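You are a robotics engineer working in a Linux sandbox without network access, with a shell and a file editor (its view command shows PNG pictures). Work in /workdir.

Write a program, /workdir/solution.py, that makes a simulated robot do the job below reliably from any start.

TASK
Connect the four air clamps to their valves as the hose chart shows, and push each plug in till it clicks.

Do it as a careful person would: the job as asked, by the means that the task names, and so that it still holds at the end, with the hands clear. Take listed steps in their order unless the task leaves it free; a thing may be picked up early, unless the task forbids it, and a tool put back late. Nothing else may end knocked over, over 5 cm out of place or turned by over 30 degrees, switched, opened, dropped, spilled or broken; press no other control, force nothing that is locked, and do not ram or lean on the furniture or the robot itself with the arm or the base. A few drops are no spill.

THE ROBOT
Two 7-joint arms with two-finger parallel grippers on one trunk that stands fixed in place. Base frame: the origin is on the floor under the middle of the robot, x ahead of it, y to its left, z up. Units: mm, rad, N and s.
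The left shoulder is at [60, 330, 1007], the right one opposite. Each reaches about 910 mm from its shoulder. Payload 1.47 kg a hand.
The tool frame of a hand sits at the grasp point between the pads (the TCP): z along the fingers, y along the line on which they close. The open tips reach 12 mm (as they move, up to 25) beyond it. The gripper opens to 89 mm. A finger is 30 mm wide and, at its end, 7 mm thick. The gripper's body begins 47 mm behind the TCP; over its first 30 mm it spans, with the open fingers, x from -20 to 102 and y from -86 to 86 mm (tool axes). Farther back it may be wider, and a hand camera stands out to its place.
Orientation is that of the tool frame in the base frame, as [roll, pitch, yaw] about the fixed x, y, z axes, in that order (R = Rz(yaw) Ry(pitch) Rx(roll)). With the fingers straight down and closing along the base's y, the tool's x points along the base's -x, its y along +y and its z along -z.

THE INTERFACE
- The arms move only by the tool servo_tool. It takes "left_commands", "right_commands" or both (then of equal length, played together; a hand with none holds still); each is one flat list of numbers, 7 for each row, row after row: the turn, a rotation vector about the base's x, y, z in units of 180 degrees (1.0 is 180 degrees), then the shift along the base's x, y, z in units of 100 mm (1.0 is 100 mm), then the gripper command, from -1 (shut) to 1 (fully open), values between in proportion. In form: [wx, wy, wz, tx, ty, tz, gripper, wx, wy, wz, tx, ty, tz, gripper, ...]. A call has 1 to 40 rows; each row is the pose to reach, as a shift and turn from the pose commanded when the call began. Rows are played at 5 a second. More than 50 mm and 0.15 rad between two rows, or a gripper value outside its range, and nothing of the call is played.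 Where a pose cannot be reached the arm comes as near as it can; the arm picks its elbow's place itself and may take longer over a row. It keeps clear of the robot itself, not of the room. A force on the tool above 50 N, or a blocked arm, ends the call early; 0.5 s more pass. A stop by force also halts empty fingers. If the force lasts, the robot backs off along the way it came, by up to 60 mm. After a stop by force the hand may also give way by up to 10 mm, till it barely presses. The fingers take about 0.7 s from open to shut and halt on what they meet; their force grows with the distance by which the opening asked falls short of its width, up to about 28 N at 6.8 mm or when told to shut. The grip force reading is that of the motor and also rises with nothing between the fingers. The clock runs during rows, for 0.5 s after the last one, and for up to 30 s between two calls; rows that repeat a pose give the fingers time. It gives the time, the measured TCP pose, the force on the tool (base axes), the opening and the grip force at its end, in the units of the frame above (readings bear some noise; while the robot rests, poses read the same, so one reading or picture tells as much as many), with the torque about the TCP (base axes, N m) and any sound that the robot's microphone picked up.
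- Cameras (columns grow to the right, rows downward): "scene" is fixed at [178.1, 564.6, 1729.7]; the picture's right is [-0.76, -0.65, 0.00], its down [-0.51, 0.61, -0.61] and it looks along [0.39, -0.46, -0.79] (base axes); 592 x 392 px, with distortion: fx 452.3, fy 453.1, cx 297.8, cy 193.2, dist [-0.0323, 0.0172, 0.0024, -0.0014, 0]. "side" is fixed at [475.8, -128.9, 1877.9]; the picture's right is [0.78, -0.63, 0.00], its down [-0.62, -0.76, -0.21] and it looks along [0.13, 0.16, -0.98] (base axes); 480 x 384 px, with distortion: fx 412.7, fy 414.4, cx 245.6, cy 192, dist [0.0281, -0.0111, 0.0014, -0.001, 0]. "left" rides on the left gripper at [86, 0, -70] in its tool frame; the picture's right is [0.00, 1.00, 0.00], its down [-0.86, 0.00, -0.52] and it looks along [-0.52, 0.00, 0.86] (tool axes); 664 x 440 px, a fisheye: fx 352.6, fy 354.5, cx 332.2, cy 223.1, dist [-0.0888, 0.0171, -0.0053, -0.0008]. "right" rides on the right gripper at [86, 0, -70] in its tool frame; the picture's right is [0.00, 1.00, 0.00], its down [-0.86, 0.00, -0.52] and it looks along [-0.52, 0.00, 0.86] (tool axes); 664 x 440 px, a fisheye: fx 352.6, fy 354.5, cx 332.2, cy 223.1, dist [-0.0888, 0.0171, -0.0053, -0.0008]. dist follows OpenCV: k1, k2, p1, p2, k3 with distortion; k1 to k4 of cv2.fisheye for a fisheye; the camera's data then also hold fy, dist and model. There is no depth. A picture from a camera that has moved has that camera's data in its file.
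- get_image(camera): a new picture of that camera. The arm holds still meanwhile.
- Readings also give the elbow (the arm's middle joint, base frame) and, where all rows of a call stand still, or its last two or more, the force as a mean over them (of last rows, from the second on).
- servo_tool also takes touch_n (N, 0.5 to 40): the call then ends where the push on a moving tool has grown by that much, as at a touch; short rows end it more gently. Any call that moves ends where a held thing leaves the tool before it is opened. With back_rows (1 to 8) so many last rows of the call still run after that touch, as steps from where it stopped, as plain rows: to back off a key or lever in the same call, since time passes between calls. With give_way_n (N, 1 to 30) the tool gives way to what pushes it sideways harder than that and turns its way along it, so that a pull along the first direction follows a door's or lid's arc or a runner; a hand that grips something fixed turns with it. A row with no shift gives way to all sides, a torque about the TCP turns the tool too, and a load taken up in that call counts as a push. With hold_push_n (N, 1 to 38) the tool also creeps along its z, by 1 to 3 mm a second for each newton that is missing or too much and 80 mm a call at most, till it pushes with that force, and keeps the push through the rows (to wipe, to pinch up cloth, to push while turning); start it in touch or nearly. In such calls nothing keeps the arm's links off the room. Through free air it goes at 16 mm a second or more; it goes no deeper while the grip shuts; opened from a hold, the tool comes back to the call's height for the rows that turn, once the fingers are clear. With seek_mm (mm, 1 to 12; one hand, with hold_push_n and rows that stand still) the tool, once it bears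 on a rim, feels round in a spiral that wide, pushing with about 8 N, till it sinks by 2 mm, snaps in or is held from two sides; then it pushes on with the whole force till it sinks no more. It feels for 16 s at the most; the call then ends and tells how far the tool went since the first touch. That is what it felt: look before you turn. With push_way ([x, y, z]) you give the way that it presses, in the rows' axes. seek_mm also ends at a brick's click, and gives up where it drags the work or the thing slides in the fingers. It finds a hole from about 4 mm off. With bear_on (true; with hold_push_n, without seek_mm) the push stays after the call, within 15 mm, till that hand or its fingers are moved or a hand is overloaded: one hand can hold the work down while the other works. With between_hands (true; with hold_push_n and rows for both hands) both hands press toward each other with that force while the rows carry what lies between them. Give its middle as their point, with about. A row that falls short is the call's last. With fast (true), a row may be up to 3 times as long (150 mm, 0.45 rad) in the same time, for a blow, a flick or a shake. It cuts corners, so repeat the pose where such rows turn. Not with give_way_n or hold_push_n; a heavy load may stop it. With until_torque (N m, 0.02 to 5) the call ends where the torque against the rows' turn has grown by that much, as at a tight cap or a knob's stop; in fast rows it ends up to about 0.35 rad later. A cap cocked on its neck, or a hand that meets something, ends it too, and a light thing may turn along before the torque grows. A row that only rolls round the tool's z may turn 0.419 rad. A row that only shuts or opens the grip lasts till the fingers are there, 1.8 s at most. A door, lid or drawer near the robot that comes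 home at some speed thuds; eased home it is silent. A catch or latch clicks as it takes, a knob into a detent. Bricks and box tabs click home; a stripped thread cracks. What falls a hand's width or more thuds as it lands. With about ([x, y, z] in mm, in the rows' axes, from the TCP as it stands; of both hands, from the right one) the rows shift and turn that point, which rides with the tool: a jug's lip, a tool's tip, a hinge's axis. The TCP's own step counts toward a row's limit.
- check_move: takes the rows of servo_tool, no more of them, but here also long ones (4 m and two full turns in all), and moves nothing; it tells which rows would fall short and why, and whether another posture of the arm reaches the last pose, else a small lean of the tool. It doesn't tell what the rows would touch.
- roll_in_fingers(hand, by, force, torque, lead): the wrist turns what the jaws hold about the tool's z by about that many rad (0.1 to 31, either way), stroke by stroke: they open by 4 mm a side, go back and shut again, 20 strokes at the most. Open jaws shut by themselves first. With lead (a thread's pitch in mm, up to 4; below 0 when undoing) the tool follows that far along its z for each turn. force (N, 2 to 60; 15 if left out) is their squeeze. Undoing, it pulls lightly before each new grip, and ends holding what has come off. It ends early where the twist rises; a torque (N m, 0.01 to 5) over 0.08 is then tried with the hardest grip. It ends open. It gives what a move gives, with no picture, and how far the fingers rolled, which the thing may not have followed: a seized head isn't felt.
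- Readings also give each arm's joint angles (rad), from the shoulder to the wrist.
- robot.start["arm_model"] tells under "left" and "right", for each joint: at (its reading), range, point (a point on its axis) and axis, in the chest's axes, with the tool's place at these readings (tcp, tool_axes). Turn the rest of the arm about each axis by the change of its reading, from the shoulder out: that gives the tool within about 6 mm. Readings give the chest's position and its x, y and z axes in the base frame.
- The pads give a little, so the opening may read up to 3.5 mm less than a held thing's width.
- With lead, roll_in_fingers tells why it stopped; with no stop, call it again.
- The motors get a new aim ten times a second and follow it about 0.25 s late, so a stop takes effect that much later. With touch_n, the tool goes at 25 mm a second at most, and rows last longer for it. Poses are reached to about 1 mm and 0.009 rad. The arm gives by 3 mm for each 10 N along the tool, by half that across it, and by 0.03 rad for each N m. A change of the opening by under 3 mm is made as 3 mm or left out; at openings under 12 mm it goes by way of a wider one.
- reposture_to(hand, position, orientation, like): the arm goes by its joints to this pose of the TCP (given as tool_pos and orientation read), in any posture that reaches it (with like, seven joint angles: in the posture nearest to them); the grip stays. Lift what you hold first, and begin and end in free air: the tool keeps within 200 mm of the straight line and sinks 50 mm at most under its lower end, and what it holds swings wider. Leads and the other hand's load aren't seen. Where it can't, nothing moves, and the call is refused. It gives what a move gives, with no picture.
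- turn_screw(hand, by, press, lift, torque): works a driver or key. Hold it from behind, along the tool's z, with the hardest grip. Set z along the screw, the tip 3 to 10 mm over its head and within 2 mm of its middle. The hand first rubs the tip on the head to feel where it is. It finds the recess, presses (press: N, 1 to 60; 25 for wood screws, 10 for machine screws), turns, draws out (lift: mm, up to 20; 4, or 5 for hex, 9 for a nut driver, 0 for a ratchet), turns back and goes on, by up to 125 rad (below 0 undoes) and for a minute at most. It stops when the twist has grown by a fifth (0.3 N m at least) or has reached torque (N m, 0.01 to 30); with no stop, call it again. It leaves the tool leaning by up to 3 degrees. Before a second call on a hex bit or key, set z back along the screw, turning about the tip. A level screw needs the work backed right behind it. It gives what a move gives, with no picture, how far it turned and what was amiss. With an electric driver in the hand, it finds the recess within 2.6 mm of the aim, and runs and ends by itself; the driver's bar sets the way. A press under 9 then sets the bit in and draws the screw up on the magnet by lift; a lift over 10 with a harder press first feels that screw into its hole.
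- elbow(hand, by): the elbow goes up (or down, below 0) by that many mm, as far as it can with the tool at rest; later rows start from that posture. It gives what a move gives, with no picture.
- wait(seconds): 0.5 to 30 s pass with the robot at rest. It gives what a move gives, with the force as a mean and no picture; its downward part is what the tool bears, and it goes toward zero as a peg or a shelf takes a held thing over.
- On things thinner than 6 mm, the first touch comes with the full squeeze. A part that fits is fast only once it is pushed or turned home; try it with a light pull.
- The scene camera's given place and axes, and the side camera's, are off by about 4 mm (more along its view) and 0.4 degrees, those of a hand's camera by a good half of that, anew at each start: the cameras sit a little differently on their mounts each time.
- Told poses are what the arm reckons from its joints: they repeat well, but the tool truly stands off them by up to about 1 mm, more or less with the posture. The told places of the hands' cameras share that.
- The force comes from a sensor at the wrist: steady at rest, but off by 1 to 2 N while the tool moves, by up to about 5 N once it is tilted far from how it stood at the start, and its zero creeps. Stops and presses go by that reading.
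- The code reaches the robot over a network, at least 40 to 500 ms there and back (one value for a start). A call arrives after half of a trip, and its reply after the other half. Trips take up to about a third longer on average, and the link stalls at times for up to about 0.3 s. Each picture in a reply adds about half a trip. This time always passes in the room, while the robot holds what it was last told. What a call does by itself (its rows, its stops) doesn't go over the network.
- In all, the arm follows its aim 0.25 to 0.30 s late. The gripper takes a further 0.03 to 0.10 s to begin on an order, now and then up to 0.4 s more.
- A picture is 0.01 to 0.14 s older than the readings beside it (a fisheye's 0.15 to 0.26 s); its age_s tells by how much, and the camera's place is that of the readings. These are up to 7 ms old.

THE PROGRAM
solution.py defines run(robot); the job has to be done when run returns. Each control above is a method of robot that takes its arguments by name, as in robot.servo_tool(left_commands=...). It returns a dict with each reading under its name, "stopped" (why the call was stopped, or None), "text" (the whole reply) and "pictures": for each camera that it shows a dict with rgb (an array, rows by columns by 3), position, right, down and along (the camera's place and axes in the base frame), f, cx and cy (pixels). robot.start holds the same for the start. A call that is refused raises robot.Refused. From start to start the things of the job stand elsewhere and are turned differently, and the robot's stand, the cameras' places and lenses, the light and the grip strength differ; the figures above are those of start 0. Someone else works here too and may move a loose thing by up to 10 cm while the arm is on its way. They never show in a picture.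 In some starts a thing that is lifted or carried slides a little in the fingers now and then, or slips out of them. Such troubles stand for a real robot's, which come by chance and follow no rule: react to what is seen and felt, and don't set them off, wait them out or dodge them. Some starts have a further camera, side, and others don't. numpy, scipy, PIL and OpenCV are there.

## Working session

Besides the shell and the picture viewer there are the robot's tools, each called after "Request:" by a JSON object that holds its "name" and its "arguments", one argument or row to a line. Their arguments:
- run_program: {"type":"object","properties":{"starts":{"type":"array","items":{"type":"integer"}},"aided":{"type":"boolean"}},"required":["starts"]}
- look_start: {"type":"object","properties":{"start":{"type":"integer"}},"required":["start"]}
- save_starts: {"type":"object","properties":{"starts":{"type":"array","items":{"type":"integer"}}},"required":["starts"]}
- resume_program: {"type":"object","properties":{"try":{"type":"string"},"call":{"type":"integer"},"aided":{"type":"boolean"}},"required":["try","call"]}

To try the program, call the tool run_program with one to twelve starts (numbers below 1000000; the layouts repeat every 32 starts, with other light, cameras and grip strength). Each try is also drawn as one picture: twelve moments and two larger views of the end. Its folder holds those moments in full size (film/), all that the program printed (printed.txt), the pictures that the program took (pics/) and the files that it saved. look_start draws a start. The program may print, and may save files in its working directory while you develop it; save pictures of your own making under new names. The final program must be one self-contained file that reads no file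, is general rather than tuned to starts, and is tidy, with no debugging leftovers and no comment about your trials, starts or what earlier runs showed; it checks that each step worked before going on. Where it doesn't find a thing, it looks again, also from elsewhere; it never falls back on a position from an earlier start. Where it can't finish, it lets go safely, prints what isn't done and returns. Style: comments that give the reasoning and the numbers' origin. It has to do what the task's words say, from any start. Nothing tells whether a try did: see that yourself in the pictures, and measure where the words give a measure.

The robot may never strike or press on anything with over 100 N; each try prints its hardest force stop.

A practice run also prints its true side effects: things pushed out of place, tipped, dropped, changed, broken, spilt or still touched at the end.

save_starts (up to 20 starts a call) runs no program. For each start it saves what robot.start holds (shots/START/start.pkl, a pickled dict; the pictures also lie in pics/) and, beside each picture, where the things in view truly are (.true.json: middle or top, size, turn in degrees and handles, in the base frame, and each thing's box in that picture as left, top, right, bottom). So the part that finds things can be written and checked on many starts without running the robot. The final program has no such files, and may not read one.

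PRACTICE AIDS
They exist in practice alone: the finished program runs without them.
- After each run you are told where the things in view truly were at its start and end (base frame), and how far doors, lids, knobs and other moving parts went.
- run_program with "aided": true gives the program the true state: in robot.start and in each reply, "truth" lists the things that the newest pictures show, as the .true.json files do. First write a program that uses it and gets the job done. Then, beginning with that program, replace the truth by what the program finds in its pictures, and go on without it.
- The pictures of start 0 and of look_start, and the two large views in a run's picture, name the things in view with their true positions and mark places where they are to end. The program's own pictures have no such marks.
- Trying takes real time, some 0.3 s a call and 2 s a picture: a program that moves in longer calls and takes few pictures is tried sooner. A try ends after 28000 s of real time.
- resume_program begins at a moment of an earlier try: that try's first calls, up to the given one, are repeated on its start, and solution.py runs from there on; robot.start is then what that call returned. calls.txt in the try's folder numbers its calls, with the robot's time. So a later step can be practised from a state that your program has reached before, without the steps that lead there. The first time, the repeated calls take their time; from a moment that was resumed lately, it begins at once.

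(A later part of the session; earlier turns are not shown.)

View /workdir/v/end0.png

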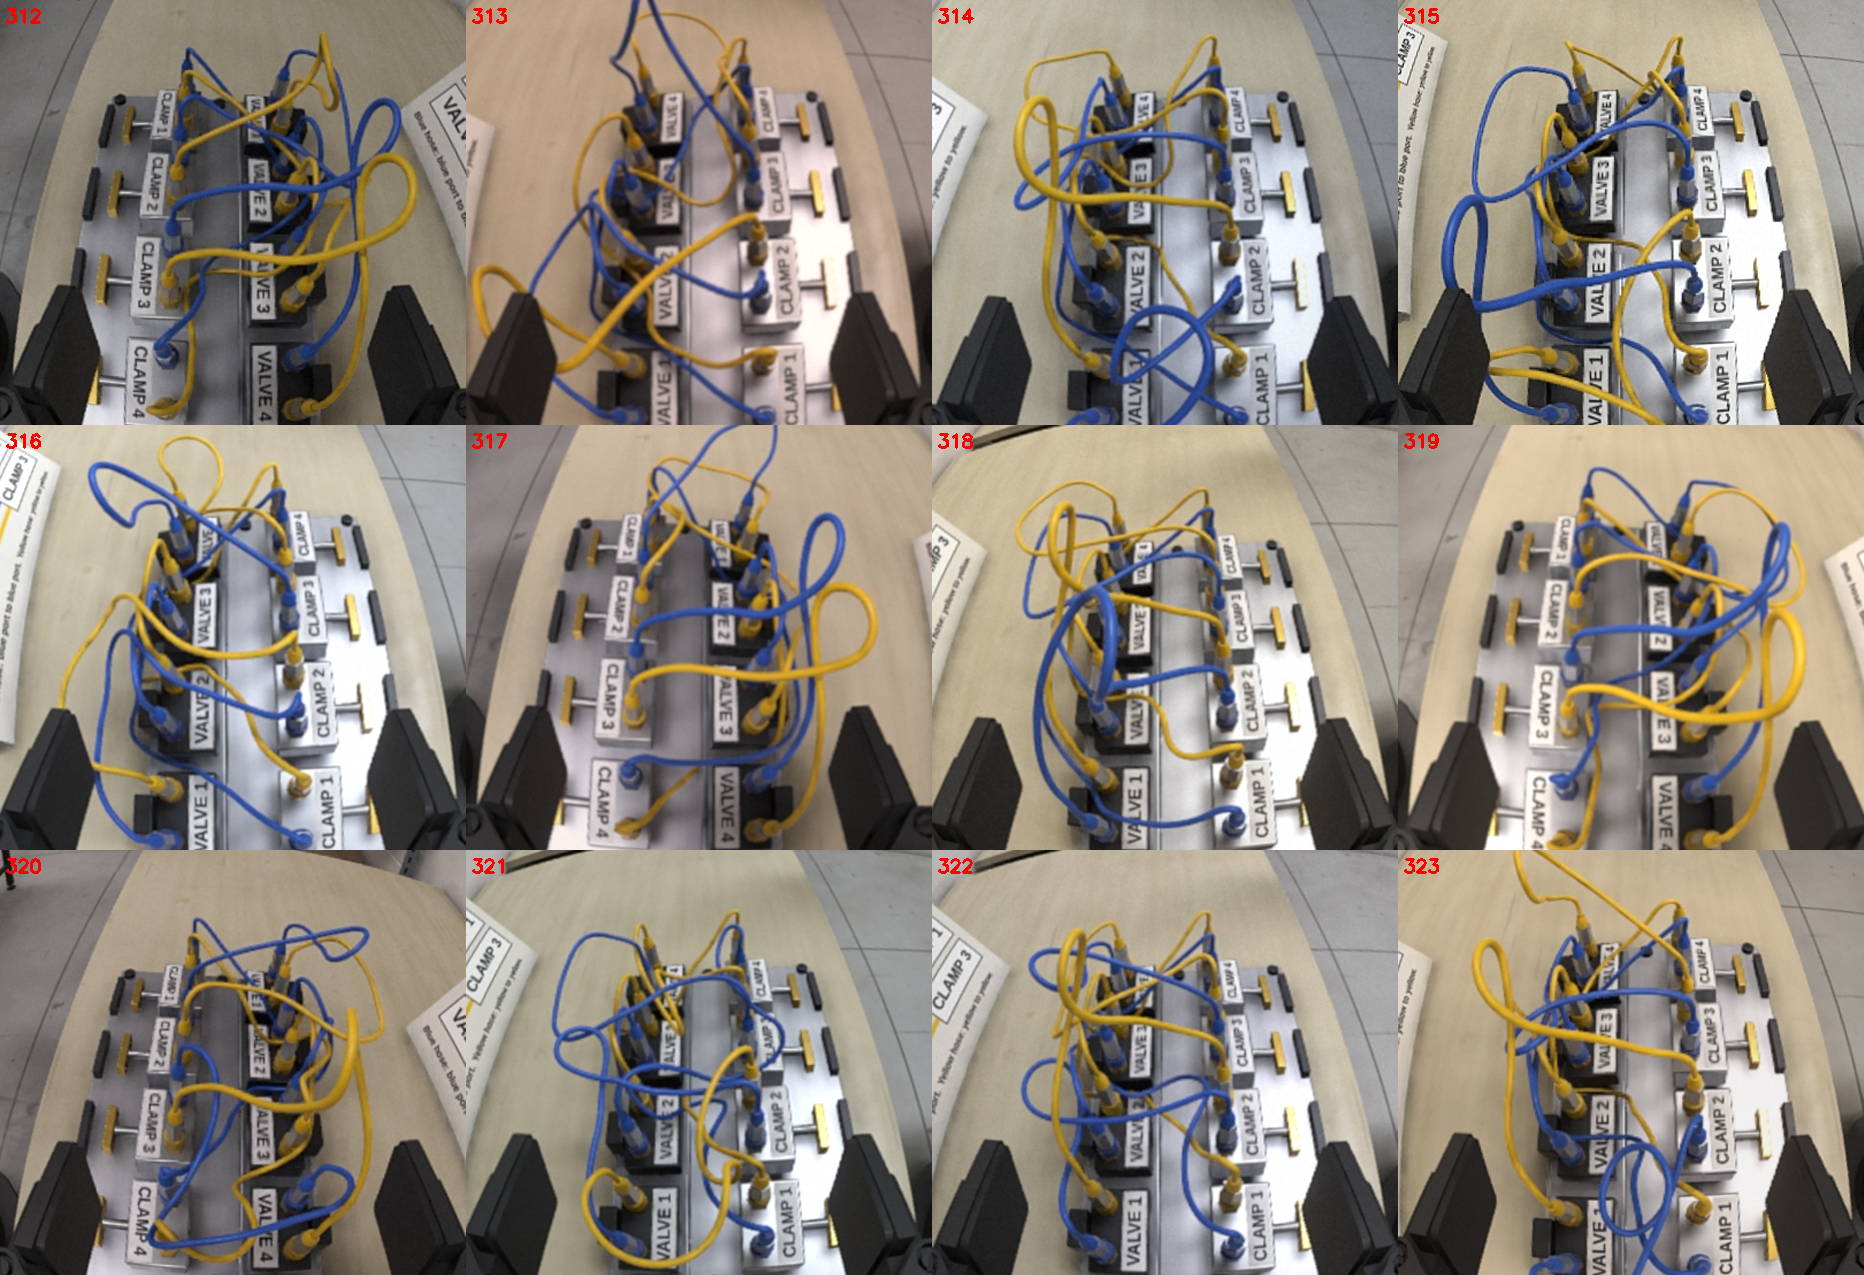

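View /workdir/v/a.png

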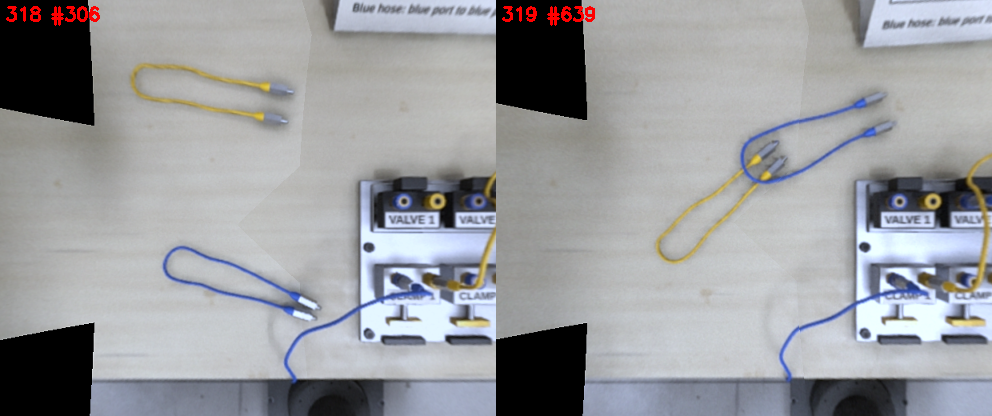

